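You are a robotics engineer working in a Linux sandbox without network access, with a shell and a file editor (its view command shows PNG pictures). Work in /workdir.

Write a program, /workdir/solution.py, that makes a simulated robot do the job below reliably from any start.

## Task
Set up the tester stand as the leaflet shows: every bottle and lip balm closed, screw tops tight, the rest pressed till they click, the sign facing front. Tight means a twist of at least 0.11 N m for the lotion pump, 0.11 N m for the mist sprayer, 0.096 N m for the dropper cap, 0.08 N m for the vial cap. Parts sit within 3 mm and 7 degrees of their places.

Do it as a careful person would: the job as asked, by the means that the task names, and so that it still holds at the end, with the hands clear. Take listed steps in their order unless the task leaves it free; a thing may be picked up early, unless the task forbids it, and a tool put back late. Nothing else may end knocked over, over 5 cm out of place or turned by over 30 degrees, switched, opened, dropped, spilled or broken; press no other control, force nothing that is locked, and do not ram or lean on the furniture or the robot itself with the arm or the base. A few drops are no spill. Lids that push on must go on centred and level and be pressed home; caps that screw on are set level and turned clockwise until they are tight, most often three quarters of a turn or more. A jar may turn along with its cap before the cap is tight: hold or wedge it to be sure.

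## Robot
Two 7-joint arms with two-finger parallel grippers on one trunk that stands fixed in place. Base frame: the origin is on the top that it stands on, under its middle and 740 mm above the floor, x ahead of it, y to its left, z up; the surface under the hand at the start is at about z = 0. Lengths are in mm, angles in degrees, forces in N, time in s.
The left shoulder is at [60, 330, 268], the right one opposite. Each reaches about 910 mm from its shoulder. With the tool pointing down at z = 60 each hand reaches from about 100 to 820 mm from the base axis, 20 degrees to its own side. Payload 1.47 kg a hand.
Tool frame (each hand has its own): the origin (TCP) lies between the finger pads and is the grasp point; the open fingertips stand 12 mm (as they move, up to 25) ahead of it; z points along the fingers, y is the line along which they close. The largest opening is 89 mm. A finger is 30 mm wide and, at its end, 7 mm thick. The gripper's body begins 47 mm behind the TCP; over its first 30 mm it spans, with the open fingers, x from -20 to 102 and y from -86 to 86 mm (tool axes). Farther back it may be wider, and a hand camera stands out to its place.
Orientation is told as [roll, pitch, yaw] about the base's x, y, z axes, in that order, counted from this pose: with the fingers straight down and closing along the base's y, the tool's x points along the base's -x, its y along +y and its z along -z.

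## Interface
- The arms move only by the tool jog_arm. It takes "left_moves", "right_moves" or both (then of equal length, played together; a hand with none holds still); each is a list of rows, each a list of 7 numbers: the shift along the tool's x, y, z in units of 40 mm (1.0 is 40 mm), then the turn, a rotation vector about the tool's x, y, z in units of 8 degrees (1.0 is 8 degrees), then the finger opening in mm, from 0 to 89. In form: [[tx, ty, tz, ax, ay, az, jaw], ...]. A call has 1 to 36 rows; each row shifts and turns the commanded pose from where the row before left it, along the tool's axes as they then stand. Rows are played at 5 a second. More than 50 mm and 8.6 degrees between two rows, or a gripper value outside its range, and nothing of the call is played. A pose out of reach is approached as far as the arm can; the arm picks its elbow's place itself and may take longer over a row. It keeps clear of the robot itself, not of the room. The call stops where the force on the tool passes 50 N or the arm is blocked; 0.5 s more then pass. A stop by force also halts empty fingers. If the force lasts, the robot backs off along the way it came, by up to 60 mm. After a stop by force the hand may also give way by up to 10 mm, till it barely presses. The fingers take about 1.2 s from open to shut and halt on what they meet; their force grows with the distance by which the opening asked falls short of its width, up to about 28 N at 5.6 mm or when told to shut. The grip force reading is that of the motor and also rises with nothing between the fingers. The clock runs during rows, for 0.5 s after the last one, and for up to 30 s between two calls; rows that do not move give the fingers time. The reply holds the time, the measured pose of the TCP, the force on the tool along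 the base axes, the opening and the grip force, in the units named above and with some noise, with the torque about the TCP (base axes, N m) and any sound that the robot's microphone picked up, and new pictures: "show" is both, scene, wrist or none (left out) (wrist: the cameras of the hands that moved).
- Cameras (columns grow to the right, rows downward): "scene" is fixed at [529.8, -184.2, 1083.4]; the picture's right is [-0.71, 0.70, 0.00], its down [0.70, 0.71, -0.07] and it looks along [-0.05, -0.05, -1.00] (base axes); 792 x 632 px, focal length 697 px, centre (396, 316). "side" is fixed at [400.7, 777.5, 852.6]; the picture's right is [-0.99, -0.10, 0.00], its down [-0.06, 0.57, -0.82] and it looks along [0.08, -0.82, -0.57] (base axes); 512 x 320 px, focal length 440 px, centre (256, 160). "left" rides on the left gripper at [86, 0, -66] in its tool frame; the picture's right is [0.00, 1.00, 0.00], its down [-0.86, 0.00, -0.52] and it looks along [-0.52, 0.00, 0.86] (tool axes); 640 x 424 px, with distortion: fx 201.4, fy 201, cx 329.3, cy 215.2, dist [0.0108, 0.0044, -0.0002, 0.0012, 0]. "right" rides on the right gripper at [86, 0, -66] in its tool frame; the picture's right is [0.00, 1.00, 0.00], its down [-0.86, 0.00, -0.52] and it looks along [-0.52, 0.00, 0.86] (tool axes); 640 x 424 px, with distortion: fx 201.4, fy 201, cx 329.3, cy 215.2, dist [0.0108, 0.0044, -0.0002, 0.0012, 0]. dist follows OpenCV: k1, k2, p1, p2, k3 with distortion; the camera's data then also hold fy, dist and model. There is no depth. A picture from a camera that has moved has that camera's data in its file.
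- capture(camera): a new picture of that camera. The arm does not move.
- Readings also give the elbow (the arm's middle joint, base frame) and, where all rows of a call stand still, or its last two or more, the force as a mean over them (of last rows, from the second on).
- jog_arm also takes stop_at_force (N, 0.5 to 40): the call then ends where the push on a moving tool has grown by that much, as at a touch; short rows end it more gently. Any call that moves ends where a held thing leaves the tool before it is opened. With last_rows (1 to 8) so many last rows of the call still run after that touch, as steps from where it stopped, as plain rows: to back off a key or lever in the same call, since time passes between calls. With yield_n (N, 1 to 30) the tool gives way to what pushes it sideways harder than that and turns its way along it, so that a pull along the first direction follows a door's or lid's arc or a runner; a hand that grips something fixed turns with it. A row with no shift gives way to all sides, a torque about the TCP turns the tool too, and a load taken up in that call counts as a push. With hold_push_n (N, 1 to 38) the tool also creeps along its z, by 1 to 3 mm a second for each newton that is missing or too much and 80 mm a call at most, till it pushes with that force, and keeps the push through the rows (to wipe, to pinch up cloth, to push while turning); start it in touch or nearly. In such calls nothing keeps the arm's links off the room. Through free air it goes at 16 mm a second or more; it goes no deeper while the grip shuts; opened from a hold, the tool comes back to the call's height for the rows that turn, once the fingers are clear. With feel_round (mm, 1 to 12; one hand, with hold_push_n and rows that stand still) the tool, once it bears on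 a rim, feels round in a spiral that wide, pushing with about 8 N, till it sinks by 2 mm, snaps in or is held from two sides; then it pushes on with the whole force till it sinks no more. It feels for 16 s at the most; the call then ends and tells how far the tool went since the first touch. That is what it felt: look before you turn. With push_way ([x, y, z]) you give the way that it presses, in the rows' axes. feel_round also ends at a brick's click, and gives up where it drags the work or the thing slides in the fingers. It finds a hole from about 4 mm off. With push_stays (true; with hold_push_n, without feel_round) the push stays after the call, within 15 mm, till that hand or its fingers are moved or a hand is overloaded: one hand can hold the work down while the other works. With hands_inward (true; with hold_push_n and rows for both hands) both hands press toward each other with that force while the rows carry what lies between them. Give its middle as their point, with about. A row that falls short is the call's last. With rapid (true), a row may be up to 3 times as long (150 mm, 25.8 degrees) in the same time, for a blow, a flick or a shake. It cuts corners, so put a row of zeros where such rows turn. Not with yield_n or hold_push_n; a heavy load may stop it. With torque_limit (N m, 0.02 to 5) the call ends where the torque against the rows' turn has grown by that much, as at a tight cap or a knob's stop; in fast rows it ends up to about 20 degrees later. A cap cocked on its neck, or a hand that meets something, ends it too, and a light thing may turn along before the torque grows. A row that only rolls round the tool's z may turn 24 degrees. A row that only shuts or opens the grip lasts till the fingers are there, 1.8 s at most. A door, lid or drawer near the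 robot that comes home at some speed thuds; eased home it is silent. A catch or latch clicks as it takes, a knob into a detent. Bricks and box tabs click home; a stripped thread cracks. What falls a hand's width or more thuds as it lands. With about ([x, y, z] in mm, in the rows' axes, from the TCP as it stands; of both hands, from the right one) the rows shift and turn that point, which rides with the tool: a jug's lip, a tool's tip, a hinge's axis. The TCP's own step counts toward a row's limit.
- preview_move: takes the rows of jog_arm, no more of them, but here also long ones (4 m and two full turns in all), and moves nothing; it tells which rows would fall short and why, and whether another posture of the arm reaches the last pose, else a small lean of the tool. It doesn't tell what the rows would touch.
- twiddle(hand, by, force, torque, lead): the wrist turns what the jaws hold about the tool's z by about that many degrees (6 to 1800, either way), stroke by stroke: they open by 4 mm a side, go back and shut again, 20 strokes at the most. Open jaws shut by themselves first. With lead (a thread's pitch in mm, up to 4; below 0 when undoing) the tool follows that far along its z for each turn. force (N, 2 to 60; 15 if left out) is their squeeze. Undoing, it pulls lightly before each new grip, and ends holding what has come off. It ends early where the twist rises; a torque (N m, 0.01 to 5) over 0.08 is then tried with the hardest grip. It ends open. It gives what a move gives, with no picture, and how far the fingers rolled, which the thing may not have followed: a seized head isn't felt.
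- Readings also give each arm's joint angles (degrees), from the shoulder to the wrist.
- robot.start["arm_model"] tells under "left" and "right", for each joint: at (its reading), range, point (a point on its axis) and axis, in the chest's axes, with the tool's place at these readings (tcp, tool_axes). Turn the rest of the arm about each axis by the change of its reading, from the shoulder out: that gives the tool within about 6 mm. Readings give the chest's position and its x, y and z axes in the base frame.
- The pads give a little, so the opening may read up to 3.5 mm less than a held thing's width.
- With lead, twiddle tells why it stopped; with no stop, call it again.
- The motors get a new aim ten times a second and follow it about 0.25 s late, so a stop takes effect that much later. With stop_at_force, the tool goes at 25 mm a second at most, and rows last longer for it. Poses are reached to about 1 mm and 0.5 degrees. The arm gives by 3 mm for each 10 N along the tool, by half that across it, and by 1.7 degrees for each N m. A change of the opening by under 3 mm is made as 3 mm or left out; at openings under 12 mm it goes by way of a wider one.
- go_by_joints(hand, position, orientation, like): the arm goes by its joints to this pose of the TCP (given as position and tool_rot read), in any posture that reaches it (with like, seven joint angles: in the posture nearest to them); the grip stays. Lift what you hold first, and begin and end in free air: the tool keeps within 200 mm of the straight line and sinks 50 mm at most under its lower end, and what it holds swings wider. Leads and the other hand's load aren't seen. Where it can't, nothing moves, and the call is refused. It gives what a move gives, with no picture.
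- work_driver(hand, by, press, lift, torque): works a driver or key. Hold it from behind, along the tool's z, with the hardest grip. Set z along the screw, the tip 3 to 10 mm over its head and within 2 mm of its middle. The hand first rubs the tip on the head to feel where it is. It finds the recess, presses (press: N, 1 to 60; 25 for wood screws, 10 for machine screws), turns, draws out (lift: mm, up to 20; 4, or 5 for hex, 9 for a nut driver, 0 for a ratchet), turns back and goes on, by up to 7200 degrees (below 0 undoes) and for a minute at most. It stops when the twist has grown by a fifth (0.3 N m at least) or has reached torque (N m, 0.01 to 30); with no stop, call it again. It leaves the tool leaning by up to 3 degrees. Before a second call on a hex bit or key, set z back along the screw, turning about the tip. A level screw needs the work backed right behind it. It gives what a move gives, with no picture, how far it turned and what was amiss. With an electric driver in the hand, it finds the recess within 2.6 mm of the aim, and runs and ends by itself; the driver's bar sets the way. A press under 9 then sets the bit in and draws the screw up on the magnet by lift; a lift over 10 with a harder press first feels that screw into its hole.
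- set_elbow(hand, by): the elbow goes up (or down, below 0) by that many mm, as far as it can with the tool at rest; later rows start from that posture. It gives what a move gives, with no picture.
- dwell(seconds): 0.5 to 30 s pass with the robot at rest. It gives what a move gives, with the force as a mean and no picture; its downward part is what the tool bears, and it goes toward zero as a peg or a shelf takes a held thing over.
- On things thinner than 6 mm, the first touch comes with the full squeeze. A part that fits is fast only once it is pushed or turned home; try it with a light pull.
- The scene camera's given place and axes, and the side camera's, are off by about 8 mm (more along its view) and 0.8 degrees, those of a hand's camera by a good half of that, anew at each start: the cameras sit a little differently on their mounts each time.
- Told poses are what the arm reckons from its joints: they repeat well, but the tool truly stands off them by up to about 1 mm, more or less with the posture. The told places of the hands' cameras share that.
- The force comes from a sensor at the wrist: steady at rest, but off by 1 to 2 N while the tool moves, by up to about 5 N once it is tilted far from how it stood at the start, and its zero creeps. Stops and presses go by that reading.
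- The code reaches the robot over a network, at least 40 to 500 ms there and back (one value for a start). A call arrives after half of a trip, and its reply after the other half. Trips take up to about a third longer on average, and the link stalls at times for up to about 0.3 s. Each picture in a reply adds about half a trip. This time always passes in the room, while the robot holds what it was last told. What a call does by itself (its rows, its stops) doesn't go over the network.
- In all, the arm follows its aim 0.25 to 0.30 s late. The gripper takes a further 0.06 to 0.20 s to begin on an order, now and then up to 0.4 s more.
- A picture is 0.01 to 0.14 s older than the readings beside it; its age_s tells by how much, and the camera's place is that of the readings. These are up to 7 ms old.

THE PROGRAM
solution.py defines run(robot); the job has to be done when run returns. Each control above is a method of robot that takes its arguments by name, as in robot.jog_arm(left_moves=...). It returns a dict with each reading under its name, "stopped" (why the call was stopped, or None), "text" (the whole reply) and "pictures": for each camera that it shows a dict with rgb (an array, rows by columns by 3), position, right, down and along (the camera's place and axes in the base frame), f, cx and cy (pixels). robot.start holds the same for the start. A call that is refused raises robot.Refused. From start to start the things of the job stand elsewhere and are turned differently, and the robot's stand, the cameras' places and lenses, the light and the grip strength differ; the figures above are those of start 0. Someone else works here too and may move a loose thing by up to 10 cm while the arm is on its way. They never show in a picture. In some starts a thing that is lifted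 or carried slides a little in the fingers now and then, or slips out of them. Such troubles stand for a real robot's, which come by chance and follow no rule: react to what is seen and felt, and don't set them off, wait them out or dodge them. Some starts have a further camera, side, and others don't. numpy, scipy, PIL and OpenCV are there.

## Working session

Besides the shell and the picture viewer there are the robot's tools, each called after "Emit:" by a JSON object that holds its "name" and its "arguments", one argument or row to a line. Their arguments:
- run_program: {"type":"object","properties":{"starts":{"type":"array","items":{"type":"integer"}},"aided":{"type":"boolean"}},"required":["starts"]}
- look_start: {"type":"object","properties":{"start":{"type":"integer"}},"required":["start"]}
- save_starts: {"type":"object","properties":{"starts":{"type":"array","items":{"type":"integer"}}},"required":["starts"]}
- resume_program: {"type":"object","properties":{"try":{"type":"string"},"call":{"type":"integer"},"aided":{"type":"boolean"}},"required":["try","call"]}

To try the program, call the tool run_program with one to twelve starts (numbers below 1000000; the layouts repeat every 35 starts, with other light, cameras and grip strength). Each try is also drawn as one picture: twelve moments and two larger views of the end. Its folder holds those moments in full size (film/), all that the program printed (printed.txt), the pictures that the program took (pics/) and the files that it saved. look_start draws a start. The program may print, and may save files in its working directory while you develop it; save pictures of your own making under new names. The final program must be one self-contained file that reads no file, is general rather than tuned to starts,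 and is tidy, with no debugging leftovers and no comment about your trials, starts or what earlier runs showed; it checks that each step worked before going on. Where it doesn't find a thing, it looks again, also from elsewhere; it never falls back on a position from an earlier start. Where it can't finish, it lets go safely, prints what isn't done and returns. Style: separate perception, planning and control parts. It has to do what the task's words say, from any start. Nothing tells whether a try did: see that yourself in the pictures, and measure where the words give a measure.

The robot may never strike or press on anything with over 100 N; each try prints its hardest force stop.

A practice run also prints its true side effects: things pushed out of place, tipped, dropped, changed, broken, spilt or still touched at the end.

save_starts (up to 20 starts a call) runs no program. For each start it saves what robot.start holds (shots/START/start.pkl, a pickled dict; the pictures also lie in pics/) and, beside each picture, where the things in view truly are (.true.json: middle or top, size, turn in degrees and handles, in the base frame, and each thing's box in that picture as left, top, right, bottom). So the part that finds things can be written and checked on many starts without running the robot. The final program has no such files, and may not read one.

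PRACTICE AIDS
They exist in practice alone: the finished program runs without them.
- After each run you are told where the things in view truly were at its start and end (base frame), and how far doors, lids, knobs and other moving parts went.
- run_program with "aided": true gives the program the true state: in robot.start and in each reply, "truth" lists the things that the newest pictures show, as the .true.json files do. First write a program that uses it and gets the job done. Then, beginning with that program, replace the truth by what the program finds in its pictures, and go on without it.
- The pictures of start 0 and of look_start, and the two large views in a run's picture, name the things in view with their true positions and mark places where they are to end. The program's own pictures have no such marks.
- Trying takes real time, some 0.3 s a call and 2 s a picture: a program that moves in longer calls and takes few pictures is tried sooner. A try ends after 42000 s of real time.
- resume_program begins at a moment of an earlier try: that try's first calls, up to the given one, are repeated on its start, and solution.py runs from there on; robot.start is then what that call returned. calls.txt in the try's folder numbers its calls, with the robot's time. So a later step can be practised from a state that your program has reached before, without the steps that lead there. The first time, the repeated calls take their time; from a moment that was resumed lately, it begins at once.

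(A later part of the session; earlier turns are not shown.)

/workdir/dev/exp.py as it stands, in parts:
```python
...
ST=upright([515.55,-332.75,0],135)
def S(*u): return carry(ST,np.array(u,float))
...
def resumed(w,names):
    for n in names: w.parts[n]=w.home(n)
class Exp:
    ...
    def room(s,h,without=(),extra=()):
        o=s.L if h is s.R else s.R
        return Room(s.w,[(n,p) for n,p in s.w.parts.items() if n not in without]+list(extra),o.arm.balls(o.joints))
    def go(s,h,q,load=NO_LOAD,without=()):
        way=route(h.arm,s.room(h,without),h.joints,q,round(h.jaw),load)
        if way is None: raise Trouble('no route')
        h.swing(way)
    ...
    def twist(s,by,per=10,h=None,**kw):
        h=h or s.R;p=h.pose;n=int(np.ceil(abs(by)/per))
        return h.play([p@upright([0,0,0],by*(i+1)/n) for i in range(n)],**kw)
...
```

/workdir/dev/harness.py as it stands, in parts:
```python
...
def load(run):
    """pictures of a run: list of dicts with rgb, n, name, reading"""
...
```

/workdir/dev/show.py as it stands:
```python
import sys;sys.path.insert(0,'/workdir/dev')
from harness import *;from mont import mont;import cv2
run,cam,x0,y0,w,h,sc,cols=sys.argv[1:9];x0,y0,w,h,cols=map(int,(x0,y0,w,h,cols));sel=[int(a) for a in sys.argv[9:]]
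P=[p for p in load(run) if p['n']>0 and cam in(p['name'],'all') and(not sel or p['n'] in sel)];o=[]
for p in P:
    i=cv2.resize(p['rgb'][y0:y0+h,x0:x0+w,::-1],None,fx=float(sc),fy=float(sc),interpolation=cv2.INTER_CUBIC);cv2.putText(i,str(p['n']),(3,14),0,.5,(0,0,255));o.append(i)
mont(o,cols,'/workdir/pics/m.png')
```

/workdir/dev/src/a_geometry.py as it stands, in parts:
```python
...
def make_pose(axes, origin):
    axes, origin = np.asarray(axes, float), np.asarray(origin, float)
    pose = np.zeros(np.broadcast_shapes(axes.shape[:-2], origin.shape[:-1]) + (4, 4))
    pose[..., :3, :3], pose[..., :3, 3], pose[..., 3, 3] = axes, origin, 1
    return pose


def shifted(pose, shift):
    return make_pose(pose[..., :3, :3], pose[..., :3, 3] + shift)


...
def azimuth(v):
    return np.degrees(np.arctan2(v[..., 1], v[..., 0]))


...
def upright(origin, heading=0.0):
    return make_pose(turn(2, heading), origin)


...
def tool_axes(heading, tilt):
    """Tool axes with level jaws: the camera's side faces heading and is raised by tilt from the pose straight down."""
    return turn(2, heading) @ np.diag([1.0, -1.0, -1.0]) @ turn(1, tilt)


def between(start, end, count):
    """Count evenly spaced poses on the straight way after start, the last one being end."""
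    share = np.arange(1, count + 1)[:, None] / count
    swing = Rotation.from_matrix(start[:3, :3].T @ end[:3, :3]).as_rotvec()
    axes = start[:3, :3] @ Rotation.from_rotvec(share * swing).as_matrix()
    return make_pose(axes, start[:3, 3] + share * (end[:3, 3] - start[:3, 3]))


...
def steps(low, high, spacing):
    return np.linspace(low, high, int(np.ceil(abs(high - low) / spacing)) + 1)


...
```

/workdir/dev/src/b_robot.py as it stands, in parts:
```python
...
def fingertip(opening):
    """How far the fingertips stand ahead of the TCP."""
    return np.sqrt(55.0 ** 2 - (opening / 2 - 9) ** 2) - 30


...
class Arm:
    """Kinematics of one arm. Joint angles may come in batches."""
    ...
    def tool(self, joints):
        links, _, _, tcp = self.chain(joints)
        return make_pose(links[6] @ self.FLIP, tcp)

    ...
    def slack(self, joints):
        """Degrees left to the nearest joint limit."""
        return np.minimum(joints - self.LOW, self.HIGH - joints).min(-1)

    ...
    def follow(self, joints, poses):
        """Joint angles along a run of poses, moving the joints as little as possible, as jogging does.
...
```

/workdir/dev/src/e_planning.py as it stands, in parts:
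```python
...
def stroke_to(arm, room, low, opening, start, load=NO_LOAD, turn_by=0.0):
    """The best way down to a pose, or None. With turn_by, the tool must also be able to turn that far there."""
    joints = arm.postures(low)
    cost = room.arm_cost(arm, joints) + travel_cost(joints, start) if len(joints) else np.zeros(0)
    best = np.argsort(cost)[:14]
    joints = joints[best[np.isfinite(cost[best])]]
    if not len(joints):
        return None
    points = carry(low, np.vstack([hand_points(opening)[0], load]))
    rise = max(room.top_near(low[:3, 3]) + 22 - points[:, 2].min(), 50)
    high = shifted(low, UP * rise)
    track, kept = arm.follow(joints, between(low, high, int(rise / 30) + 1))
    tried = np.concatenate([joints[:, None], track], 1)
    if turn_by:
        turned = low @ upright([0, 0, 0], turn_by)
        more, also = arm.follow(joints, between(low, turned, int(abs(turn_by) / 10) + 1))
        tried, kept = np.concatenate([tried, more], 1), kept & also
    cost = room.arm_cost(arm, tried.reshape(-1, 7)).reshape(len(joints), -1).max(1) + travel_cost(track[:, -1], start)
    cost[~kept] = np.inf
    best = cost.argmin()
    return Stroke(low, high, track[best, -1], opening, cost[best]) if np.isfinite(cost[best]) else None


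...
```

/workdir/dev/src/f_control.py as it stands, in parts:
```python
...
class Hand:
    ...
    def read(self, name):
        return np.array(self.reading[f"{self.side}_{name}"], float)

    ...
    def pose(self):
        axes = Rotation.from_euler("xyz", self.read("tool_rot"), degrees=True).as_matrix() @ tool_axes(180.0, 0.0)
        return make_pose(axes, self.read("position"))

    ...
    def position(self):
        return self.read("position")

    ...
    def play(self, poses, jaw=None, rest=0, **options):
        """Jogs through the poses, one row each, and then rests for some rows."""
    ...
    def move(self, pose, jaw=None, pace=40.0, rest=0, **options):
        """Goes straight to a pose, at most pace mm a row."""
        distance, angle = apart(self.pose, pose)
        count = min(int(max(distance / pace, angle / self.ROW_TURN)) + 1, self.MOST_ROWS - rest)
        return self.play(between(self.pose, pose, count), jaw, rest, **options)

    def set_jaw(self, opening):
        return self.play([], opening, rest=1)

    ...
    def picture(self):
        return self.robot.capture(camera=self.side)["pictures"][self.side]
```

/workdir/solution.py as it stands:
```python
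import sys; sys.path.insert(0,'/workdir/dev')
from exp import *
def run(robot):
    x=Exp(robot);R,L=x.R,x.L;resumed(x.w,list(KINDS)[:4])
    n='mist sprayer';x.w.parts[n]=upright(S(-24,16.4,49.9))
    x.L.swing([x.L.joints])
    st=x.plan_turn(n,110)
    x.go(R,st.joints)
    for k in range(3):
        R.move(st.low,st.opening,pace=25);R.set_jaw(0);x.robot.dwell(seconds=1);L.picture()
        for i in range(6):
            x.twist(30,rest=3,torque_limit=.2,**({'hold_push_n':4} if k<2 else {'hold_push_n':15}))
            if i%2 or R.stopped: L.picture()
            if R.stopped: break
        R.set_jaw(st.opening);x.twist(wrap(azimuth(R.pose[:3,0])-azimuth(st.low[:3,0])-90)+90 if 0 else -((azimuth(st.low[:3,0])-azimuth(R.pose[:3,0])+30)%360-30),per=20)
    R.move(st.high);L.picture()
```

View /workdir/pics/m.png

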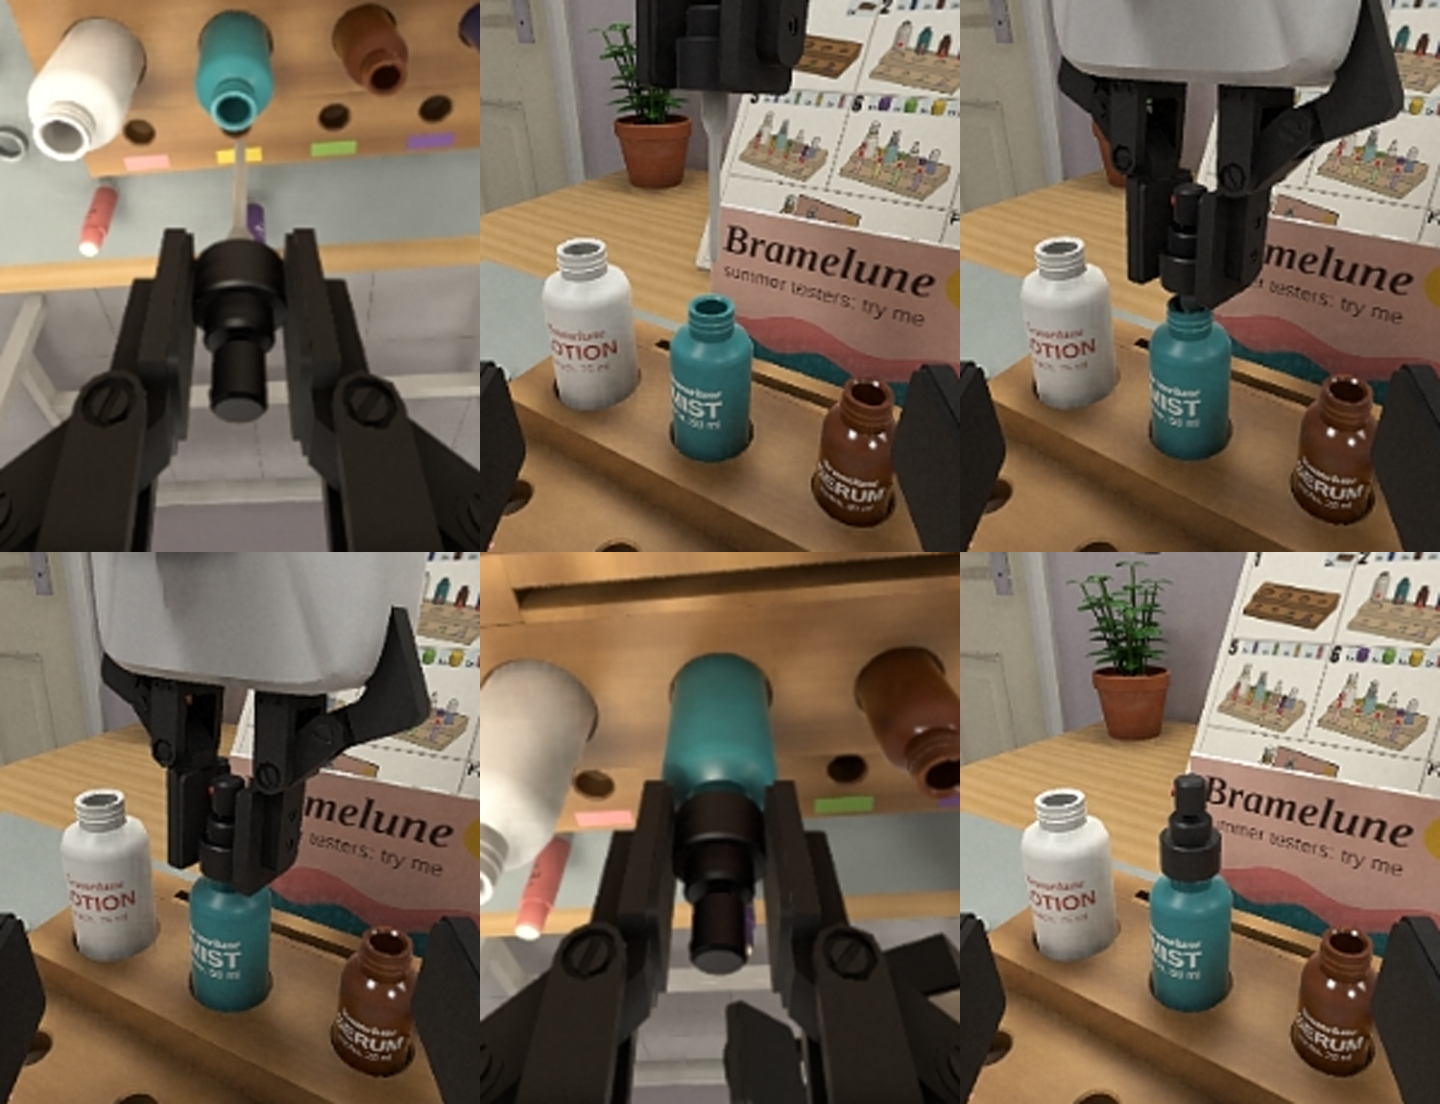

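```bash
cd /workdir; python - <<'E'
p='dev/src/e_planning.py';s=open(p).read()
s=s.replace('''        turned = low @ upright([0, 0, 0], turn_by)
        more, also = arm.follow(joints, between(low, turned, int(abs(turn_by) / 10) + 1))
''','''        more, also = arm.follow(joints, low @ upright(np.zeros(3), steps(0, turn_by, 10)[1:]))
''')
open(p,'w').write(s)
E
cat > dev/dry.py <<'E'
"""Development only: python dry.py RUN runs solution.py on a kinematic stand-in from the end of that run."""
import sys,os,runpy,re;sys.path.insert(0,'/workdir/dev')
from harness import *
from b_robot import *
class Fake:
    class Refused(Exception):pass
    def __init__(s,q):
        s.q=q;s.w={'left':45.,'right':45.};s.arm={h:Arm(h) for h in q};s.start=s.rd()
    def rd(s):
        r={'t':0,'stopped':None,'text':'','pictures':{}}
        for h in s.q:
            T=s.arm[h].tool(s.q[h]);r.update({h+'_position':T[:3,3],h+'_tool_rot':Rotation.from_matrix(T[:3,:3]@tool_axes(180.,0.).T).as_euler('xyz',degrees=True),h+'_joint angles':s.q[h],h+'_grip_width':s.w[h],h+'_grip_force':0,h+'_contact_force':[0,0,0],h+'_moment':[0,0,0]})
        return r
    def go_by_joints(s,hand,position,orientation,like): s.q[hand]=np.array(like);return s.rd()
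    def dwell(s,**k):return s.rd()
    def twiddle(s,**k):return s.rd()
    def capture(s,camera):return{'pictures':{camera:{}}}
    def jog_arm(s,**k):
        for h in s.q:
            if h+'_moves' not in k:continue
            T=s.arm[h].tool(s.q[h]);P=[];assert 1<=len(k[h+'_moves'])<=36
            for r in k[h+'_moves']:
                r=np.array(r);assert np.linalg.norm(r[:3])*40<=50 and np.linalg.norm(r[3:6])*8<=(24 if np.abs(r[:5]).max()<1e-6 else 8.6),r
                T=T@make_pose(Rotation.from_rotvec(r[3:6]*8,degrees=True).as_matrix(),r[:3]*40);P.append(T);s.w[h]=r[6] or 20
            tr,ok=s.arm[h].follow(s.q[h][None],P);s.q[h]=tr[0,-1]
            if not ok[0] or s.arm[h].slack(tr).min()<0:print('!!! jog leaves the reach',s.q[h])
        return s.rd()
if __name__=='__main__':
    r=load(sys.argv[1]);r=[p for p in r if p['n']<=(int(sys.argv[2]) if len(sys.argv)>2 else 1e9)][-1]['reading'];os.chdir('/tmp')
    try: runpy.run_path('/workdir/solution.py')['run'](Fake({h:np.array(r[h+'_joint angles']) for h in('left','right')}))
    finally:
        sys.stdout=sys.__stdout__;print(''.join(l[:200].rstrip()+'\n' for l in open('out.txt') if not l.startswith('#')))
E
sed -i 's/    x.L.swing(\[x.L.joints\])/    L.move(shifted(L.pose,[15,100,0]))/' solution.py; python dev/dry.py 011
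```

```text
turn costs [2. 4. 2. 5. 4. 4. 5. 1. 1. 2. 1. 1. 5. 4. 4. 5. 2. 4. 2. 4. 2. 5. 4. 4. 5. 1. 1. 2. 1. 1. 5. 4. 4. 5. 2. 4.]
TURN -105.0 6.329256713306518 [-83.9   4.3  81.2 122.   -5.   57.4 -30. ]
```

Emit:
{"name": "resume_program", "arguments": {
  "try": "011_start0",
  "call": 71
}}

```text
start 0: the program ran to its end; ended at 179 s after 50 calls; force stops 0; side effects: none; picture: runs/013_start0/film.png
truly, at the start (base frame, mm): lotion bottle middle [591.0, -527.0, 53.0], turned 135.0 degrees; mist bottle middle [640.0, -576.0, 48.0], turned 135.0 degrees; serum bottle middle [683.0, -618.0, 40.0], turned 135.0 degrees; scent vial middle [615.0, -215.0, 40.0], turned 170.0 degrees; lip balm tube middle [682.0, -350.0, 38.0], turned 8.0 degrees; lip balm tube middle [753.0, -531.0, 38.0], turned -63.0 degrees; lip balm tube middle [737.0, -584.0, 38.0], turned -96.0 degrees; lip balm tube middle [627.0, -259.0, 38.0], turned -117.0 degrees; header sign middle [432.0, -417.0, 63.0], turned 135.0 degrees; lotion pump middle [358.0, -106.0, 22.0], turned -116.0 degrees; wide clear cover middle [436.0, -153.0, 22.0], turned 108.0 degrees; mist sprayer middle [274.0, -218.0, 60.0], turned 135.0 degrees; slim clear cover middle [156.0, -156.0, 11.0], turned -116.0 degrees; dropper cap middle [350.0, -261.0, 20.0], turned -123.0 degrees; roller insert middle [279.0, -16.0, 8.0], turned -61.0 degrees; vial cap middle [339.0, -51.0, 19.0], turned 75.0 degrees
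truly, at the end (base frame, mm): lotion bottle middle [569.0, -410.0, 79.0], turned 154.0 degrees; mist bottle middle [522.0, -361.0, 74.0], turned 90.0 degrees; serum bottle middle [476.0, -317.0, 66.0], turned 136.0 degrees; scent vial middle [435.0, -276.0, 66.0], turned 170.0 degrees; lip balm tube middle [682.0, -350.0, 38.0], turned 8.0 degrees; lip balm tube middle [753.0, -531.0, 38.0], turned -63.0 degrees; lip balm tube middle [737.0, -584.0, 38.0], turned -96.0 degrees; lip balm tube middle [627.0, -259.0, 38.0], turned -117.0 degrees; header sign middle [432.0, -417.0, 63.0], turned 135.0 degrees; lotion pump middle [352.0, -103.0, 22.0], turned 153.0 degrees; wide clear cover middle [436.0, -153.0, 22.0], turned 108.0 degrees; mist sprayer middle [522.0, -361.0, 94.0], turned -105.0 degrees; slim clear cover middle [156.0, -156.0, 11.0], turned -116.0 degrees; dropper cap middle [350.0, -260.0, 20.0], turned 147.0 degrees; roller insert middle [279.0, -16.0, 8.0], turned -61.0 degrees; vial cap middle [336.0, -51.0, 19.0], turned 164.0 degrees
```

```bash
cd /workdir; grep -v ' pic ' runs/013_start0/out.txt | cut -c1-330 | sed "s/'torque_limit': 0.2, 'hold_push_n'://"; python dev/show.py 013 left 280 150 100 120 2.5 6
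```

```text
#1 115s L jog3  p[558.7,-175.8,129.7] r[-178,85,-104] F[-0.8,0.2,-0.3] M[-0.040,0.030,0.120] w88.9 g0 
turn costs [2. 4. 2. 5. 4. 4. 5. 1. 1. 2. 1. 1. 5. 4. 4. 5. 2. 4. 2. 4. 2. 5. 4. 4. 5. 1. 1. 2. 1. 1. 5. 4. 4. 5. 2. 4.]
TURN -105.0 6.329256713306518 [-83.9   4.3  81.2 122.   -5.   57.4 -30. ]
#2 118s R go_by_j dq1  p[743.4,-395.1,429.7] r[-72,22,104] F[0.7,0.2,0.5] M[-0.050,0.090,-0.080] w42.1 g0 
#3 120s R go_by_j dq5  p[520.5,-361.1,192.8] r[-0,0,-150] F[-0.4,0.0,-0.4] M[-0.010,-0.020,0.010] w42.1 g0 
#4 121s R jog3  p[521.0,-361.2,134.7] r[0,-0,-150] F[-0.2,-0.1,-0.4] M[-0.010,-0.040,0.000] w35.9 g0 
#5 122s R jog1  p[520.8,-361.1,134.6] r[0,-0,-150] F[0.3,0.0,-0.2] M[-0.010,0.060,0.000] w23.7 g27 
#6 124s R dwell {'seconds': 1} p[520.8,-361.1,134.6] r[0,-0,-150] F[0.3,0.0,-0.1] M[-0.010,0.050,0.000] w23.7 g28 
#8 126s R jog6 { 4} p[521.6,-361.1,134.5] r[0,-0,-180] F[-1.7,-0.1,4.4] M[0.020,0.140,0.030] w23.7 g28 
#9 128s R jog6 { 4} p[521.9,-361.4,134.3] r[0,0,150] F[-1.6,0.2,4.7] M[0.000,0.160,0.010] w23.7 g28 
#11 130s R jog6 { 4} p[521.3,-360.9,134.0] r[-0,0,120] F[-1.3,0.6,5.2] M[0.070,0.090,0.030] w23.7 g28 
#12 132s R jog6 { 4} p[521.4,-362.0,133.7] r[-0,0,90] F[-1.0,-0.2,3.2] M[-0.040,0.110,0.000] w23.7 g28 
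#14 134s R jog6 { 4} p[521.8,-362.1,133.5] r[-0,0,60] F[0.5,-0.5,4.3] M[0.000,0.050,0.010] w23.7 g28 
#15 135s R jog6 { 4} p[521.1,-362.0,133.3] r[-0,0,30] F[0.9,-0.8,3.1] M[-0.090,0.030,0.020] w23.7 g27 
#17 137s R jog1  p[520.9,-361.6,131.8] r[-0,0,30] F[0.2,0.0,-0.2] M[-0.020,0.020,0.000] w35.6 g0 
#18 139s R jog9  p[521.0,-361.9,132.0] r[0,-0,-150] F[0.2,0.4,-0.2] M[-0.060,0.030,0.020] w35.6 g0 
#19 140s R jog1  p[520.7,-360.6,135.5] r[-0,-0,-150] F[0.4,0.2,-0.5] M[-0.010,0.070,0.000] w35.6 g0 
#20 141s R jog1  p[520.9,-360.9,135.0] r[-0,-0,-150] F[0.1,0.3,-0.3] M[0.000,0.070,-0.010] w23.7 g28 
#21 143s R dwell {'seconds': 1} p[520.9,-360.9,135.0] r[-0,-0,-150] F[0.0,0.3,-0.5] M[0.010,0.050,-0.010] w23.7 g28 
#23 145s R jog6 { 4} p[521.7,-361.3,134.3] r[-0,0,180] F[-0.1,0.1,2.8] M[0.050,-0.020,0.010] w23.7 g27 
#24 147s R jog6 { 4} p[521.6,-361.1,134.1] r[-0,0,150] F[-0.9,0.9,3.3] M[0.110,0.040,0.030] w23.7 g28 
#26 149s R jog6 { 4} p[521.6,-361.0,133.9] r[-0,0,120] F[-0.5,1.2,3.9] M[0.040,0.010,0.020] w23.7 g28 
#27 150s R jog6 { 4} p[522.1,-361.3,133.8] r[-0,-0,90] F[-0.7,0.3,3.6] M[-0.090,0.020,0.000] w23.7 g28 
#29 152s R jog6 { 4} p[522.2,-361.0,133.5] r[-0,0,60] F[-1.7,0.3,5.9] M[-0.050,0.130,-0.020] w23.7 g28 
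#30 154s R jog6 { 4} p[521.9,-361.0,133.3] r[-0,0,30] F[-0.1,-0.7,3.5] M[-0.120,0.020,0.010] w23.7 g28 
#32 156s R jog1  p[521.1,-360.7,131.4] r[0,-0,30] F[0.0,-0.1,-0.1] M[0.000,0.000,0.000] w35.6 g0 
#33 158s R jog9  p[521.3,-361.1,131.5] r[0,0,-150] F[0.2,0.1,-0.2] M[-0.010,0.040,0.000] w35.6 g0 
#34 159s R jog1  p[520.8,-361.3,135.2] r[-0,-0,-150] F[0.1,-0.2,0.1] M[0.010,-0.010,0.000] w35.6 g0 
#35 160s R jog1  p[521.1,-361.4,135.1] r[-0,0,-150] F[0.2,0.0,0.2] M[-0.010,-0.020,0.010] w23.7 g28 
#36 162s R dwell {'seconds': 1} p[521.1,-361.4,135.1] r[-0,0,-150] F[0.2,0.2,0.1] M[-0.040,-0.030,0.020] w23.7 g28 
#38 164s R jog6 { 15} p[522.9,-360.9,135.1] r[0,0,180] F[-3.5,-0.6,14.5] M[-0.090,0.080,0.010] w23.7 g27 
#39 166s R jog6 { 15} p[522.7,-361.1,134.8] r[-0,0,150] F[-3.0,-0.2,14.4] M[-0.150,0.130,0.010] w23.7 g28 
#41 168s R jog6 { 15} p[523.2,-361.0,134.0] r[0,0,120] F[-4.0,0.4,16.3] M[-0.130,0.170,0.030] w23.7 g28 
#42 169s R jog6 { 15} p[523.1,-360.7,133.5] r[-0,0,90] F[-3.7,1.8,16.2] M[-0.070,0.170,0.020] w23.7 g28 
#44 171s R jog6 { 15} p[523.1,-360.1,133.5] r[-0,-0,60] F[-2.9,1.2,15.1] M[-0.110,0.090,0.000] w23.7 g27 
#45 173s R jog6 { 15} p[523.6,-360.5,133.1] r[-0,-0,30] F[-3.5,1.6,15.4] M[-0.070,0.130,0.030] w23.7 g27 
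#47 175s R jog1  p[523.5,-361.0,133.1] r[0,-0,30] F[0.1,0.2,-0.3] M[-0.020,0.010,-0.010] w35.6 g0 
#48 178s R jog10  p[521.0,-360.8,123.7] r[-0,-0,-150] F[-0.1,0.0,0.0] M[-0.030,-0.020,0.010] w35.6 g0 
#49 179s R jog2  p[520.0,-361.3,194.2] r[0,0,-150] F[-0.2,0.1,-0.2] M[-0.040,-0.030,0.000] w35.6 g0 
```

```bash
cd /workdir; cat > solution.py <<'E'
import sys; sys.path.insert(0,'/workdir/dev')
from exp import *
def run(robot):
    x=Exp(robot);R,L=x.R,x.L
    low=shifted(R.pose,UP*(133-R.position[2]));low[:2,3]=521.2,-361.3
    R.move(low,36,pace=25);R.move(low);R.set_jaw(0);L.picture()
    for push in (15,15,15,15,15,25,25,35,35):
        x.twist(20,per=5,rest=4,hold_push_n=push);L.picture()
    print(R.reading['text'])
    R.set_jaw(36);print(R.reading['text'])
    x.robot.dwell(seconds=1)
    R.move(shifted(R.pose,UP*40))
E
```

```text
(no output)
```

Emit:
{"name": "resume_program", "arguments": {
  "try": "013_start0",
  "call": 120
}}

```text
start 0: the program ran to its end; ended at 208 s after 25 calls; force stops 0; side effects: none; picture: runs/014_start0/film.png
truly, at the start (base frame, mm): lotion bottle middle [591.0, -527.0, 53.0], turned 135.0 degrees; mist bottle middle [640.0, -576.0, 48.0], turned 135.0 degrees; serum bottle middle [683.0, -618.0, 40.0], turned 135.0 degrees; scent vial middle [615.0, -215.0, 40.0], turned 170.0 degrees; lip balm tube middle [682.0, -350.0, 38.0], turned 8.0 degrees; lip balm tube middle [753.0, -531.0, 38.0], turned -63.0 degrees; lip balm tube middle [737.0, -584.0, 38.0], turned -96.0 degrees; lip balm tube middle [627.0, -259.0, 38.0], turned -117.0 degrees; header sign middle [432.0, -417.0, 63.0], turned 135.0 degrees; lotion pump middle [358.0, -106.0, 22.0], turned -116.0 degrees; wide clear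 cover middle [436.0, -153.0, 22.0], turned 108.0 degrees; mist sprayer middle [274.0, -218.0, 60.0], turned 135.0 degrees; slim clear cover middle [156.0, -156.0, 11.0], turned -116.0 degrees; dropper cap middle [350.0, -261.0, 20.0], turned -123.0 degrees; roller insert middle [279.0, -16.0, 8.0], turned -61.0 degrees; vial cap middle [339.0, -51.0, 19.0], turned 75.0 degrees
truly, at the end (base frame, mm): lotion bottle middle [570.0, -410.0, 79.0], turned 154.0 degrees; mist bottle middle [522.0, -360.0, 74.0], turned 85.0 degrees; serum bottle middle [477.0, -317.0, 66.0], turned 136.0 degrees; scent vial middle [436.0, -276.0, 66.0], turned 170.0 degrees; lip balm tube middle [682.0, -350.0, 38.0], turned 8.0 degrees; lip balm tube middle [754.0, -531.0, 38.0], turned -63.0 degrees; lip balm tube middle [737.0, -584.0, 38.0], turned -96.0 degrees; lip balm tube middle [627.0, -259.0, 38.0], turned -117.0 degrees; header sign middle [432.0, -417.0, 63.0], turned 135.0 degrees; lotion pump middle [352.0, -103.0, 22.0], turned 153.0 degrees; wide clear cover middle [436.0, -153.0, 22.0], turned 108.0 degrees; mist sprayer middle [522.0, -360.0, 92.0], turned 74.0 degrees; slim clear cover middle [156.0, -156.0, 11.0], turned -116.0 degrees; dropper cap middle [350.0, -261.0, 20.0], turned 147.0 degrees; roller insert middle [279.0, -16.0, 8.0], turned -61.0 degrees; vial cap middle [337.0, -51.0, 19.0], turned 164.0 degrees
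```

```bash
cd /workdir; grep -v ' pic \|^left_\|^chest' runs/014_start0/out.txt | cut -c1-330 | sed "s/'hold_push_n'://"; python dev/show.py 014 left 300 170 70 90 2.5 10
```

```text
#1 180s R jog3  p[521.3,-361.3,132.1] r[0,0,-150] F[0.0,0.3,-0.1] M[-0.070,0.000,0.000] w35.6 g0 
#2 181s R jog1  p[521.3,-361.4,133.7] r[0,0,-150] F[-0.1,0.3,-0.2] M[-0.050,-0.020,-0.010] w35.6 g0 
#3 182s R jog1  p[521.3,-361.4,133.7] r[0,0,-150] F[0.0,0.2,0.0] M[-0.040,-0.030,-0.010] w23.7 g28 
#5 184s R jog8 { 15} p[523.9,-361.6,133.6] r[0,0,-170] F[-5.2,-0.3,16.3] M[-0.070,0.130,0.040] w23.7 g28 
#7 187s R jog8 { 15} p[523.8,-361.6,133.3] r[0,1,170] F[-3.1,0.7,13.8] M[-0.120,0.080,0.000] w23.7 g27 
#9 189s R jog8 { 15} p[523.9,-361.9,132.9] r[-0,1,150] F[-4.9,0.0,15.8] M[-0.130,0.170,0.030] w23.7 g28 
#11 192s R jog8 { 15} p[524.0,-362.1,132.8] r[0,1,130] F[-3.9,0.3,13.9] M[-0.170,0.130,0.030] w23.7 g28 
#13 194s R jog8 { 15} p[523.8,-362.0,132.4] r[-0,0,110] F[-4.8,0.4,15.7] M[-0.190,0.210,0.030] w23.7 g28 
#15 196s R jog8 { 25} p[524.6,-361.3,131.7] r[-0,0,90] F[-8.8,1.7,25.3] M[-0.030,0.390,0.030] w23.9 g28 
#17 199s R jog8 { 25} p[524.6,-361.4,131.0] r[-0,0,70] F[-8.1,1.1,23.1] M[-0.020,0.300,0.040] w23.7 g28 
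#19 201s R jog8 { 35} p[524.7,-360.7,125.8] r[-0,-0,50] F[-13.9,2.8,35.4] M[0.120,0.530,0.070] w23.7 g28 
#21 204s R jog8 { 35} p[524.6,-360.5,125.5] r[-0,-1,30] F[-11.5,2.0,32.7] M[0.110,0.460,0.080] w23.7 g28 
t: 203.5
right_position: [524.6, -360.5, 125.5]
right_tool_rot: [-0.2, -0.6, 29.9]
right_contact_force: [-11.5, 2.0, 32.7]
right_mean force: [-13.26, 2.0, 34.13]
right_moment: [0.11, 0.46, 0.08]
right_grip_width: 23.7
right_grip_force: 28.0
right_joint angles: [-21.0, 7.1, 17.4, 127.1, -2.7, 45.6, 148.2]
right_elbow: [146.0, -346.0, 553.1]
right joints allow a turn about the tool's z of: [30.0, -360.0]
#23 206s R jog1  p[523.8,-360.5,125.4] r[-0,-1,30] F[-0.1,0.3,0.0] M[-0.030,-0.030,0.020] w35.6 g0 
t: 205.5
right_position: [523.8, -360.5, 125.4]
right_tool_rot: [-0.1, -0.6, 29.9]
right_contact_force: [-0.1, 0.3, 0.0]
right_mean force: [-0.15, 0.23, 0.04]
right_moment: [-0.03, -0.03, 0.02]
right_grip_width: 35.6
right_grip_force: 0.1
right_joint angles: [-20.8, 7.0, 17.3, 127.2, -2.6, 45.7, 148.2]
right_elbow: [145.0, -346.1, 552.8]
right joints allow a turn about the tool's z of: [20.0, -330.0]
#24 207s R dwell {'seconds': 1} p[523.8,-360.5,125.5] r[-0,-1,30] F[0.0,0.2,-0.1] M[-0.020,-0.010,0.010] w35.6 g0 
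#25 208s R jog2  p[521.6,-361.4,146.8] r[-0,-0,30] F[0.0,0.1,-0.4] M[-0.040,-0.010,0.000] w35.6 g0 
```

View /workdir/pics/m.png

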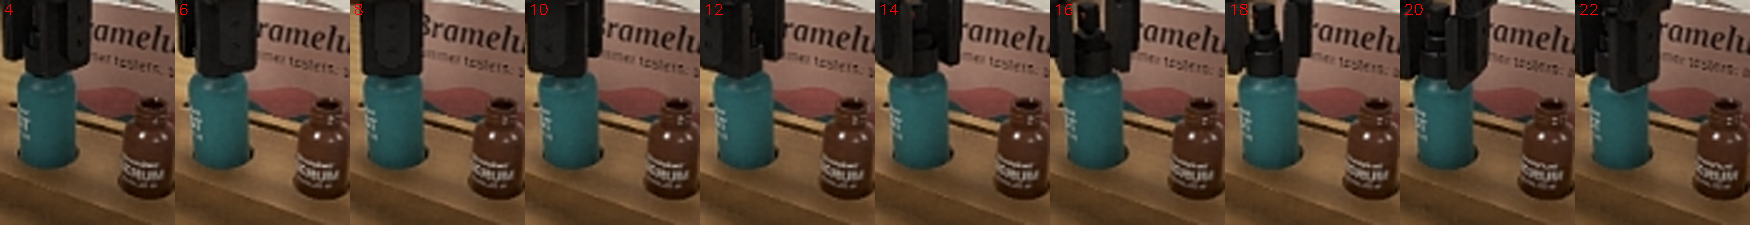

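```bash
cd /workdir; cat >> dev/exp.py <<'E'
    def nudge(s,d,h=None,rest=3,**kw):
        h=h or s.R;return h.play([shifted(h.pose,np.array(d,float))],rest=rest,**kw)
E
cat > solution.py <<'E'
import sys; sys.path.insert(0,'/workdir/dev')
from exp import *
def run(robot):
    x=Exp(robot);R,L=x.R,x.L;resumed(x.w,list(KINDS)[:4]);x.w.parts['mist sprayer']=upright(S(-24,16.4,44))
    R.move(shifted(R.pose,UP*30));x.twist(-180,per=20)
    low=shifted(R.pose,UP*(131-R.position[2]));low[:2,3]=521.8,-361.0
    R.move(low,36,pace=25);R.move(low);R.set_jaw(0);L.picture()
    x.nudge([-3.5,.5,-10])
    for i in range(12):
        x.twist(15,per=5,rest=3)
        if i%2:L.picture()
    x.nudge([3.5,-.5,10]);R.set_jaw(36);R.move(shifted(R.pose,UP*60),0);L.picture()
    data=[]
    for u,v,hd in((-60,-45,90),(60,-45,45),(115,-45,0)):
        T=make_pose(tool_axes(hd,0.),S(u,v,30+fingertip(0)));st=stroke_to(R.arm,x.room(R),shifted(T,UP*10),0,R.joints)
        x.go(R,st.joints);R.move(st.low,pace=25);R.move(shifted(T,-UP*3),stop_at_force=2);x.nudge([0,0,2]);x.nudge([0,0,0]);tot=np.zeros(3);data.append((tot.copy(),R.reading))
        for d in([0,0,-6],[0,0,-4],[-2,0,0],[-2,0,0],[0,2,0],[0,-3,0],[-2,1,-8],[6,0,18]):
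            x.nudge(d,rest=4);tot+=d;data.append((tot.copy(),R.reading))
        R.move(st.high)
    pickle.dump(data,open('stiff.pkl','wb'))
E
python dev/dry.py 014
```

```text
Traceback (most recent call last):
  File "/workdir/dev/dry.py", line 30, in <module>
    try: runpy.run_path('/workdir/solution.py')['run'](Fake({h:np.array(r[h+'_joint angles']) for h in('left','right')}))
         ~~~~~~~~~~~~~~~~~~~~~~~~~~~~~~~~~~~~~~~~~~~~~^^^^^^^^^^^^^^^^^^^^^^^^^^^^^^^^^^^^^^^^^^^^^^^^^^^^^^^^^^^^^^^^^^^
  File "/workdir/solution.py", line 16, in run
    x.go(R,st.joints);R.move(st.low,pace=25);R.move(shifted(T,-UP*3),stop_at_force=2);x.nudge([0,0,2]);x.nudge([0,0,0]);tot=np.zeros(3);data.append((tot.copy(),R.reading))
           ^^^^^^^^^
AttributeError: 'NoneType' object has no attribute 'joints'
```

Emit:
{"name": "resume_program", "arguments": {
  "try": "014_start0",
  "call": 145
}}

```text
start 0: the program crashed; ended at 243 s after 29 calls; force stops 0; side effects: none; picture: runs/015_start0/film.png
truly, at the start (base frame, mm): lotion bottle middle [591.0, -527.0, 53.0], turned 135.0 degrees; mist bottle middle [640.0, -576.0, 48.0], turned 135.0 degrees; serum bottle middle [683.0, -618.0, 40.0], turned 135.0 degrees; scent vial middle [615.0, -215.0, 40.0], turned 170.0 degrees; lip balm tube middle [682.0, -350.0, 38.0], turned 8.0 degrees; lip balm tube middle [753.0, -531.0, 38.0], turned -63.0 degrees; lip balm tube middle [737.0, -584.0, 38.0], turned -96.0 degrees; lip balm tube middle [627.0, -259.0, 38.0], turned -117.0 degrees; header sign middle [432.0, -417.0, 63.0], turned 135.0 degrees; lotion pump middle [358.0, -106.0, 22.0], turned -116.0 degrees; wide clear cover middle [436.0, -153.0, 22.0], turned 108.0 degrees; mist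 sprayer middle [274.0, -218.0, 60.0], turned 135.0 degrees; slim clear cover middle [156.0, -156.0, 11.0], turned -116.0 degrees; dropper cap middle [350.0, -261.0, 20.0], turned -123.0 degrees; roller insert middle [279.0, -16.0, 8.0], turned -61.0 degrees; vial cap middle [339.0, -51.0, 19.0], turned 75.0 degrees
truly, at the end (base frame, mm): lotion bottle middle [570.0, -410.0, 79.0], turned 154.0 degrees; mist bottle middle [522.0, -361.0, 74.0], turned -43.0 degrees; serum bottle middle [477.0, -317.0, 66.0], turned 136.0 degrees; scent vial middle [436.0, -276.0, 66.0], turned 170.0 degrees; lip balm tube middle [682.0, -350.0, 38.0], turned 8.0 degrees; lip balm tube middle [754.0, -531.0, 38.0], turned -63.0 degrees; lip balm tube middle [737.0, -584.0, 38.0], turned -96.0 degrees; lip balm tube middle [627.0, -259.0, 38.0], turned -117.0 degrees; header sign middle [432.0, -417.0, 63.0], turned 135.0 degrees; lotion pump middle [352.0, -103.0, 22.0], turned 153.0 degrees; wide clear cover middle [436.0, -153.0, 22.0], turned 108.0 degrees; mist sprayer middle [522.0, -361.0, 92.0], turned -103.0 degrees; slim clear cover middle [156.0, -156.0, 11.0], turned -116.0 degrees; dropper cap middle [350.0, -260.0, 20.0], turned 147.0 degrees; roller insert middle [279.0, -16.0, 8.0], turned -61.0 degrees; vial cap middle [337.0, -51.0, 19.0], turned 164.0 degrees
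Traceback (most recent call last):
  File "solution.py", line 16, in run
    x.go(R,st.joints);R.move(st.low,pace=25);R.move(shifted(T,-UP*3),stop_at_force=2);x.nudge([0,0,2]);x.nudge([0,0,0]);tot=np.zeros(3);data.append((tot.copy(),R.reading))
           ^^^^^^^^^
AttributeError: 'NoneType' object has no attribute 'joints'
```

```bash
cd /workdir; grep -v ' pic \|^left_\|^chest' runs/015_start0/out.txt | cut -c1-330 | sed "s/'hold_push_n'://" | head -40; python dev/show.py 015 left 300 170 70 90 2.5 10
```

```text
#1 209s R jog1  p[521.4,-360.7,176.8] r[-0,-0,30] F[-0.3,0.6,-0.3] M[-0.100,-0.050,0.010] w35.6 g0 
#2 211s R jog9  p[521.8,-361.2,176.6] r[0,0,-150] F[0.0,0.2,-0.2] M[-0.030,-0.020,-0.010] w35.6 g0 
#3 212s R jog2  p[521.6,-361.3,131.7] r[0,0,-150] F[0.1,0.3,0.3] M[-0.060,-0.010,0.010] w35.6 g0 
#4 213s R jog1  p[521.9,-360.4,130.9] r[0,0,-150] F[-0.1,0.3,-0.2] M[-0.050,-0.020,0.010] w35.6 g0 
#5 215s R jog1  p[521.9,-360.5,130.9] r[-0,0,-150] F[-0.1,0.3,-0.2] M[-0.040,-0.040,0.000] w23.7 g28 
#7 216s R jog4  p[522.0,-360.8,130.7] r[0,1,-150] F[-2.3,0.0,16.1] M[0.020,0.120,0.010] w23.7 g28 
#8 218s R jog6  p[522.1,-360.6,130.5] r[0,1,-165] F[-2.5,-0.8,15.9] M[-0.020,0.030,0.020] w23.7 g28 
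#9 220s R jog6  p[522.1,-360.5,130.4] r[0,1,-180] F[-2.4,-0.3,15.8] M[-0.040,0.040,0.060] w23.7 g28 
#11 222s R jog6  p[522.3,-360.6,130.3] r[-0,1,165] F[-2.5,-0.2,15.8] M[-0.030,0.020,0.090] w23.7 g28 
#12 224s R jog6  p[522.1,-360.5,130.0] r[-0,1,150] F[-3.1,0.3,14.5] M[-0.030,0.000,0.090] w23.7 g28 
#14 226s R jog6  p[522.5,-360.7,129.9] r[-0,1,135] F[-1.0,0.1,13.6] M[-0.160,0.050,0.030] w23.7 g28 
#15 227s R jog6  p[522.0,-360.7,129.7] r[-1,1,120] F[-1.0,-0.5,13.6] M[-0.160,0.100,0.070] w23.7 g28 
#17 229s R jog6  p[522.4,-361.4,129.5] r[-1,0,105] F[-0.1,-1.5,13.1] M[-0.150,0.140,0.020] w23.7 g28 
#18 231s R jog6  p[521.6,-360.9,129.7] r[-1,0,90] F[-2.7,0.8,14.8] M[-0.130,0.140,0.030] w23.7 g28 
#20 233s R jog6  p[521.6,-360.6,129.6] r[-1,0,75] F[-2.5,-0.3,14.1] M[-0.060,0.030,0.010] w23.7 g28 
#21 235s R jog6  p[522.1,-360.7,129.4] r[-1,-0,60] F[-0.8,-0.5,13.5] M[-0.090,0.090,0.070] w23.7 g28 
#23 237s R jog6  p[521.9,-360.5,129.3] r[-0,-0,45] F[-1.9,-0.4,12.2] M[-0.080,0.010,0.070] w23.7 g28 
#24 239s R jog6  p[522.2,-360.6,129.0] r[-0,-1,30] F[-0.1,-0.4,11.6] M[-0.050,-0.030,0.060] w23.7 g28 
#26 240s R jog4  p[522.1,-360.8,129.9] r[0,-0,30] F[0.1,0.2,-0.2] M[-0.060,-0.030,0.010] w23.7 g28 
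#27 242s R jog1  p[521.8,-360.5,130.9] r[0,-0,30] F[-0.1,0.2,-0.2] M[-0.030,-0.030,0.000] w35.6 g0 
#28 243s R jog2  p[522.0,-360.4,190.7] r[0,-0,30] F[-0.2,0.3,-0.4] M[-0.050,-0.050,0.010] w0.0 g15 
```

View /workdir/pics/m.png

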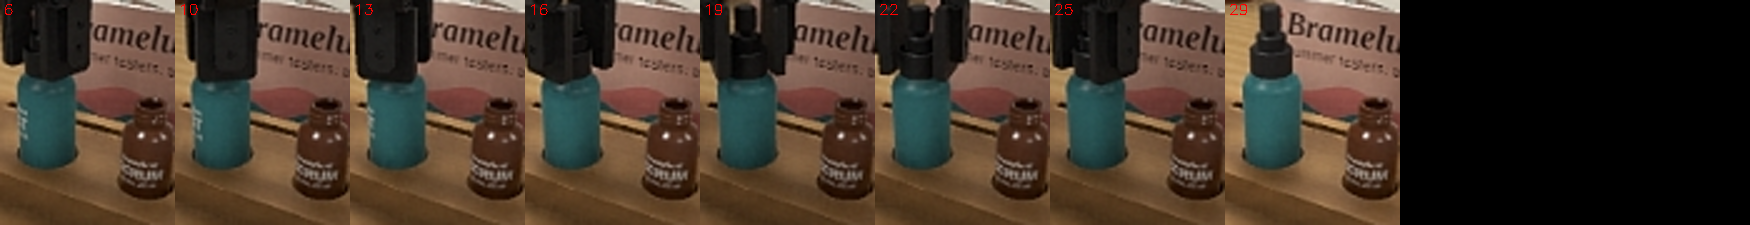

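```bash
cd /workdir; cat > solution.py <<'E'
import sys; sys.path.insert(0,'/workdir/dev')
from exp import *
def run(robot):
    x=Exp(robot);R,L=x.R,x.L;resumed(x.w,list(KINDS)[:4]);x.w.parts['mist sprayer']=upright(S(-24,16.4,44))
    R.set_jaw(36);x.twist(-150,per=20)
    low=shifted(R.pose,UP*(131-R.position[2]));low[:2,3]=521.8,-361.0
    R.move(low,36,pace=25);R.move(low);R.set_jaw(0);L.picture()
    foot=low[:3,3]*[1,1,0]+UP*34;way=-ST[:3,1];ax=np.cross(UP,way)
    def leaned(th,push):
        Q=Rotation.from_rotvec(ax*th,degrees=True).as_matrix();f2=foot-way*min(th/8.3,1)*1.2+UP*17*np.sin(np.radians(th))
        return shifted(make_pose(Q@low[:3,:3],f2+Q@(low[:3,3]-foot)),np.array([-.35,.05,-1])*push)
    aim=low
    def to(T,**kw):
        nonlocal aim
        R.play([R.pose@np.linalg.inv(aim)@p for p in between(aim,T,2)],rest=3,**kw);aim=T;print('   lateral',round(R.read('contact_force')@way,1))
    for th in (0,3,6,7,8,9,10,11,12):
        to(leaned(th,5))
        if R.read('contact_force')@way<-5.5:break
    L.picture();tot=0
    for i in range(5):
        x.twist(12,per=3,rest=2,torque_limit=.2);L.picture();print('   twist',round(R.read('moment')@R.pose[:3,2],3),'lateral',round(R.read('contact_force')@way,1))
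        if R.stopped:break
    x.robot.dwell(seconds=1)
    T=R.pose;h=azimuth(T[:3,0]);R.move(make_pose(tool_axes(h,0.),low[:3,3]+UP*4));R.set_jaw(36);R.move(shifted(R.pose,UP*60),0);L.picture()
E
python dev/dry.py 015 | tail -3
```

```text
   twist 0.0 lateral 0.0
   twist 0.0 lateral 0.0
```

Emit:
{"name": "resume_program", "arguments": {
  "try": "015_start0",
  "call": 174
}}

```text
start 0: the program ran to its end; ended at 271 s after 23 calls; force stops 0; side effects: none; picture: runs/016_start0/film.png
truly, at the start (base frame, mm): lotion bottle middle [591.0, -527.0, 53.0], turned 135.0 degrees; mist bottle middle [640.0, -576.0, 48.0], turned 135.0 degrees; serum bottle middle [683.0, -618.0, 40.0], turned 135.0 degrees; scent vial middle [615.0, -215.0, 40.0], turned 170.0 degrees; lip balm tube middle [682.0, -350.0, 38.0], turned 8.0 degrees; lip balm tube middle [753.0, -531.0, 38.0], turned -63.0 degrees; lip balm tube middle [737.0, -584.0, 38.0], turned -96.0 degrees; lip balm tube middle [627.0, -259.0, 38.0], turned -117.0 degrees; header sign middle [432.0, -417.0, 63.0], turned 135.0 degrees; lotion pump middle [358.0, -106.0, 22.0], turned -116.0 degrees; wide clear cover middle [436.0, -153.0, 22.0], turned 108.0 degrees; mist sprayer middle [274.0, -218.0, 60.0], turned 135.0 degrees; slim clear cover middle [156.0, -156.0, 11.0], turned -116.0 degrees; dropper cap middle [350.0, -261.0, 20.0], turned -123.0 degrees; roller insert middle [279.0, -16.0, 8.0], turned -61.0 degrees; vial cap middle [339.0, -51.0, 19.0], turned 75.0 degrees
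truly, at the end (base frame, mm): lotion bottle middle [570.0, -409.0, 79.0], turned 154.0 degrees; mist bottle middle [523.0, -361.0, 74.0], turned -46.0 degrees; serum bottle middle [477.0, -317.0, 66.0], turned 136.0 degrees; scent vial middle [436.0, -276.0, 66.0], turned 170.0 degrees; lip balm tube middle [682.0, -350.0, 38.0], turned 8.0 degrees; lip balm tube middle [754.0, -531.0, 38.0], turned -63.0 degrees; lip balm tube middle [738.0, -584.0, 38.0], turned -96.0 degrees; lip balm tube middle [627.0, -259.0, 38.0], turned -117.0 degrees; header sign middle [432.0, -417.0, 63.0], turned 135.0 degrees; lotion pump middle [352.0, -103.0, 22.0], turned 153.0 degrees; wide clear cover middle [436.0, -153.0, 22.0], turned 108.0 degrees; mist sprayer middle [523.0, -361.0, 92.0], turned -106.0 degrees; slim clear cover middle [156.0, -156.0, 11.0], turned -116.0 degrees; dropper cap middle [350.0, -260.0, 20.0], turned 147.0 degrees; roller insert middle [279.0, -16.0, 8.0], turned -61.0 degrees; vial cap middle [337.0, -51.0, 19.0], turned 164.0 degrees
```

```bash
cd /workdir; grep -v ' pic \|^left_\|^chest' runs/016_start0/out.txt | cut -c1-330 | sed "s/'hold_push_n'://" | head -60; python dev/show.py 016 left 290 160 80 100 2.5 8
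```

```text
#1 244s R jog1  p[521.9,-361.1,191.1] r[0,-0,30] F[-0.3,0.4,-0.4] M[-0.060,-0.060,0.020] w35.9 g0 
#2 246s R jog8  p[522.1,-360.7,191.0] r[-0,0,-180] F[0.0,0.4,-0.5] M[-0.070,0.000,0.010] w35.9 g0 
#3 248s R jog3  p[521.6,-361.0,130.9] r[-0,0,180] F[-0.2,0.3,-0.3] M[-0.050,-0.040,0.000] w35.9 g0 
#4 248s R jog1  p[521.6,-361.0,130.8] r[-0,0,-180] F[-0.3,0.2,-0.4] M[-0.030,-0.050,0.000] w35.9 g0 
#5 250s R jog1  p[521.6,-361.0,130.7] r[-0,0,-180] F[-0.4,0.1,-0.3] M[-0.010,-0.050,0.000] w23.7 g28 
#7 252s R jog5  p[521.6,-361.2,130.7] r[-0,0,-180] F[-2.4,0.3,8.1] M[0.050,0.080,0.020] w23.7 g28 
   lateral -1.5
#8 253s R jog5  p[524.9,-357.2,131.1] r[2,-2,-180] F[-1.6,0.2,8.0] M[0.020,0.020,0.020] w23.7 g27 
   lateral -1.0
#9 255s R jog5  p[528.7,-354.4,131.5] r[4,-4,-180] F[-0.9,0.4,6.3] M[0.060,-0.010,0.020] w23.7 g28 
   lateral -0.4
#10 256s R jog5  p[529.5,-353.3,131.7] r[5,-4,-180] F[-1.8,-0.2,7.9] M[-0.020,0.050,0.010] w23.7 g28 
   lateral -1.4
#11 258s R jog5  p[530.1,-352.1,131.7] r[6,-5,180] F[-0.9,0.3,8.0] M[0.000,0.000,0.020] w23.7 g28 
   lateral -0.4
#12 260s R jog5  p[531.7,-351.0,131.7] r[6,-6,180] F[-1.6,0.0,7.7] M[-0.050,0.070,0.020] w23.7 g28 
   lateral -1.1
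#13 261s R jog5  p[532.8,-350.4,131.8] r[7,-7,180] F[-1.2,-0.4,7.6] M[-0.040,0.040,0.020] w23.7 g28 
   lateral -1.1
#14 263s R jog5  p[534.0,-348.9,131.6] r[8,-7,180] F[-1.5,-0.7,8.1] M[-0.100,0.080,0.030] w23.7 g28 
   lateral -1.6
#15 264s R jog5  p[534.7,-348.3,131.6] r[9,-8,179] F[-1.8,-1.7,7.7] M[-0.090,0.000,0.010] w23.7 g28 
   lateral -2.5
#17 266s R jog6 {'torque_limit': 0.2} p[534.8,-348.3,131.5] r[9,-7,176] F[-0.5,0.1,-0.4] M[-0.020,-0.040,0.020] w23.7 g27 STOP3 the torque grew by the amount asked
   twist -0.011 lateral -0.3
#19 268s R dwell {'seconds': 1} p[534.9,-348.2,131.5] r[9,-7,176] F[-0.4,0.1,-0.5] M[-0.030,0.000,0.010] w23.7 g28 
#20 269s R jog2  p[522.0,-360.9,134.8] r[-0,0,176] F[0.7,0.1,-1.4] M[-0.030,-0.020,0.000] w23.7 g28 
#21 270s R jog1  p[521.9,-361.4,135.0] r[-0,0,176] F[-0.2,0.3,-0.3] M[-0.050,-0.020,0.010] w35.6 g0 
#22 271s R jog2  p[522.0,-360.7,194.7] r[-0,0,176] F[0.0,0.1,-0.5] M[-0.020,0.000,-0.010] w0.0 g13 
```

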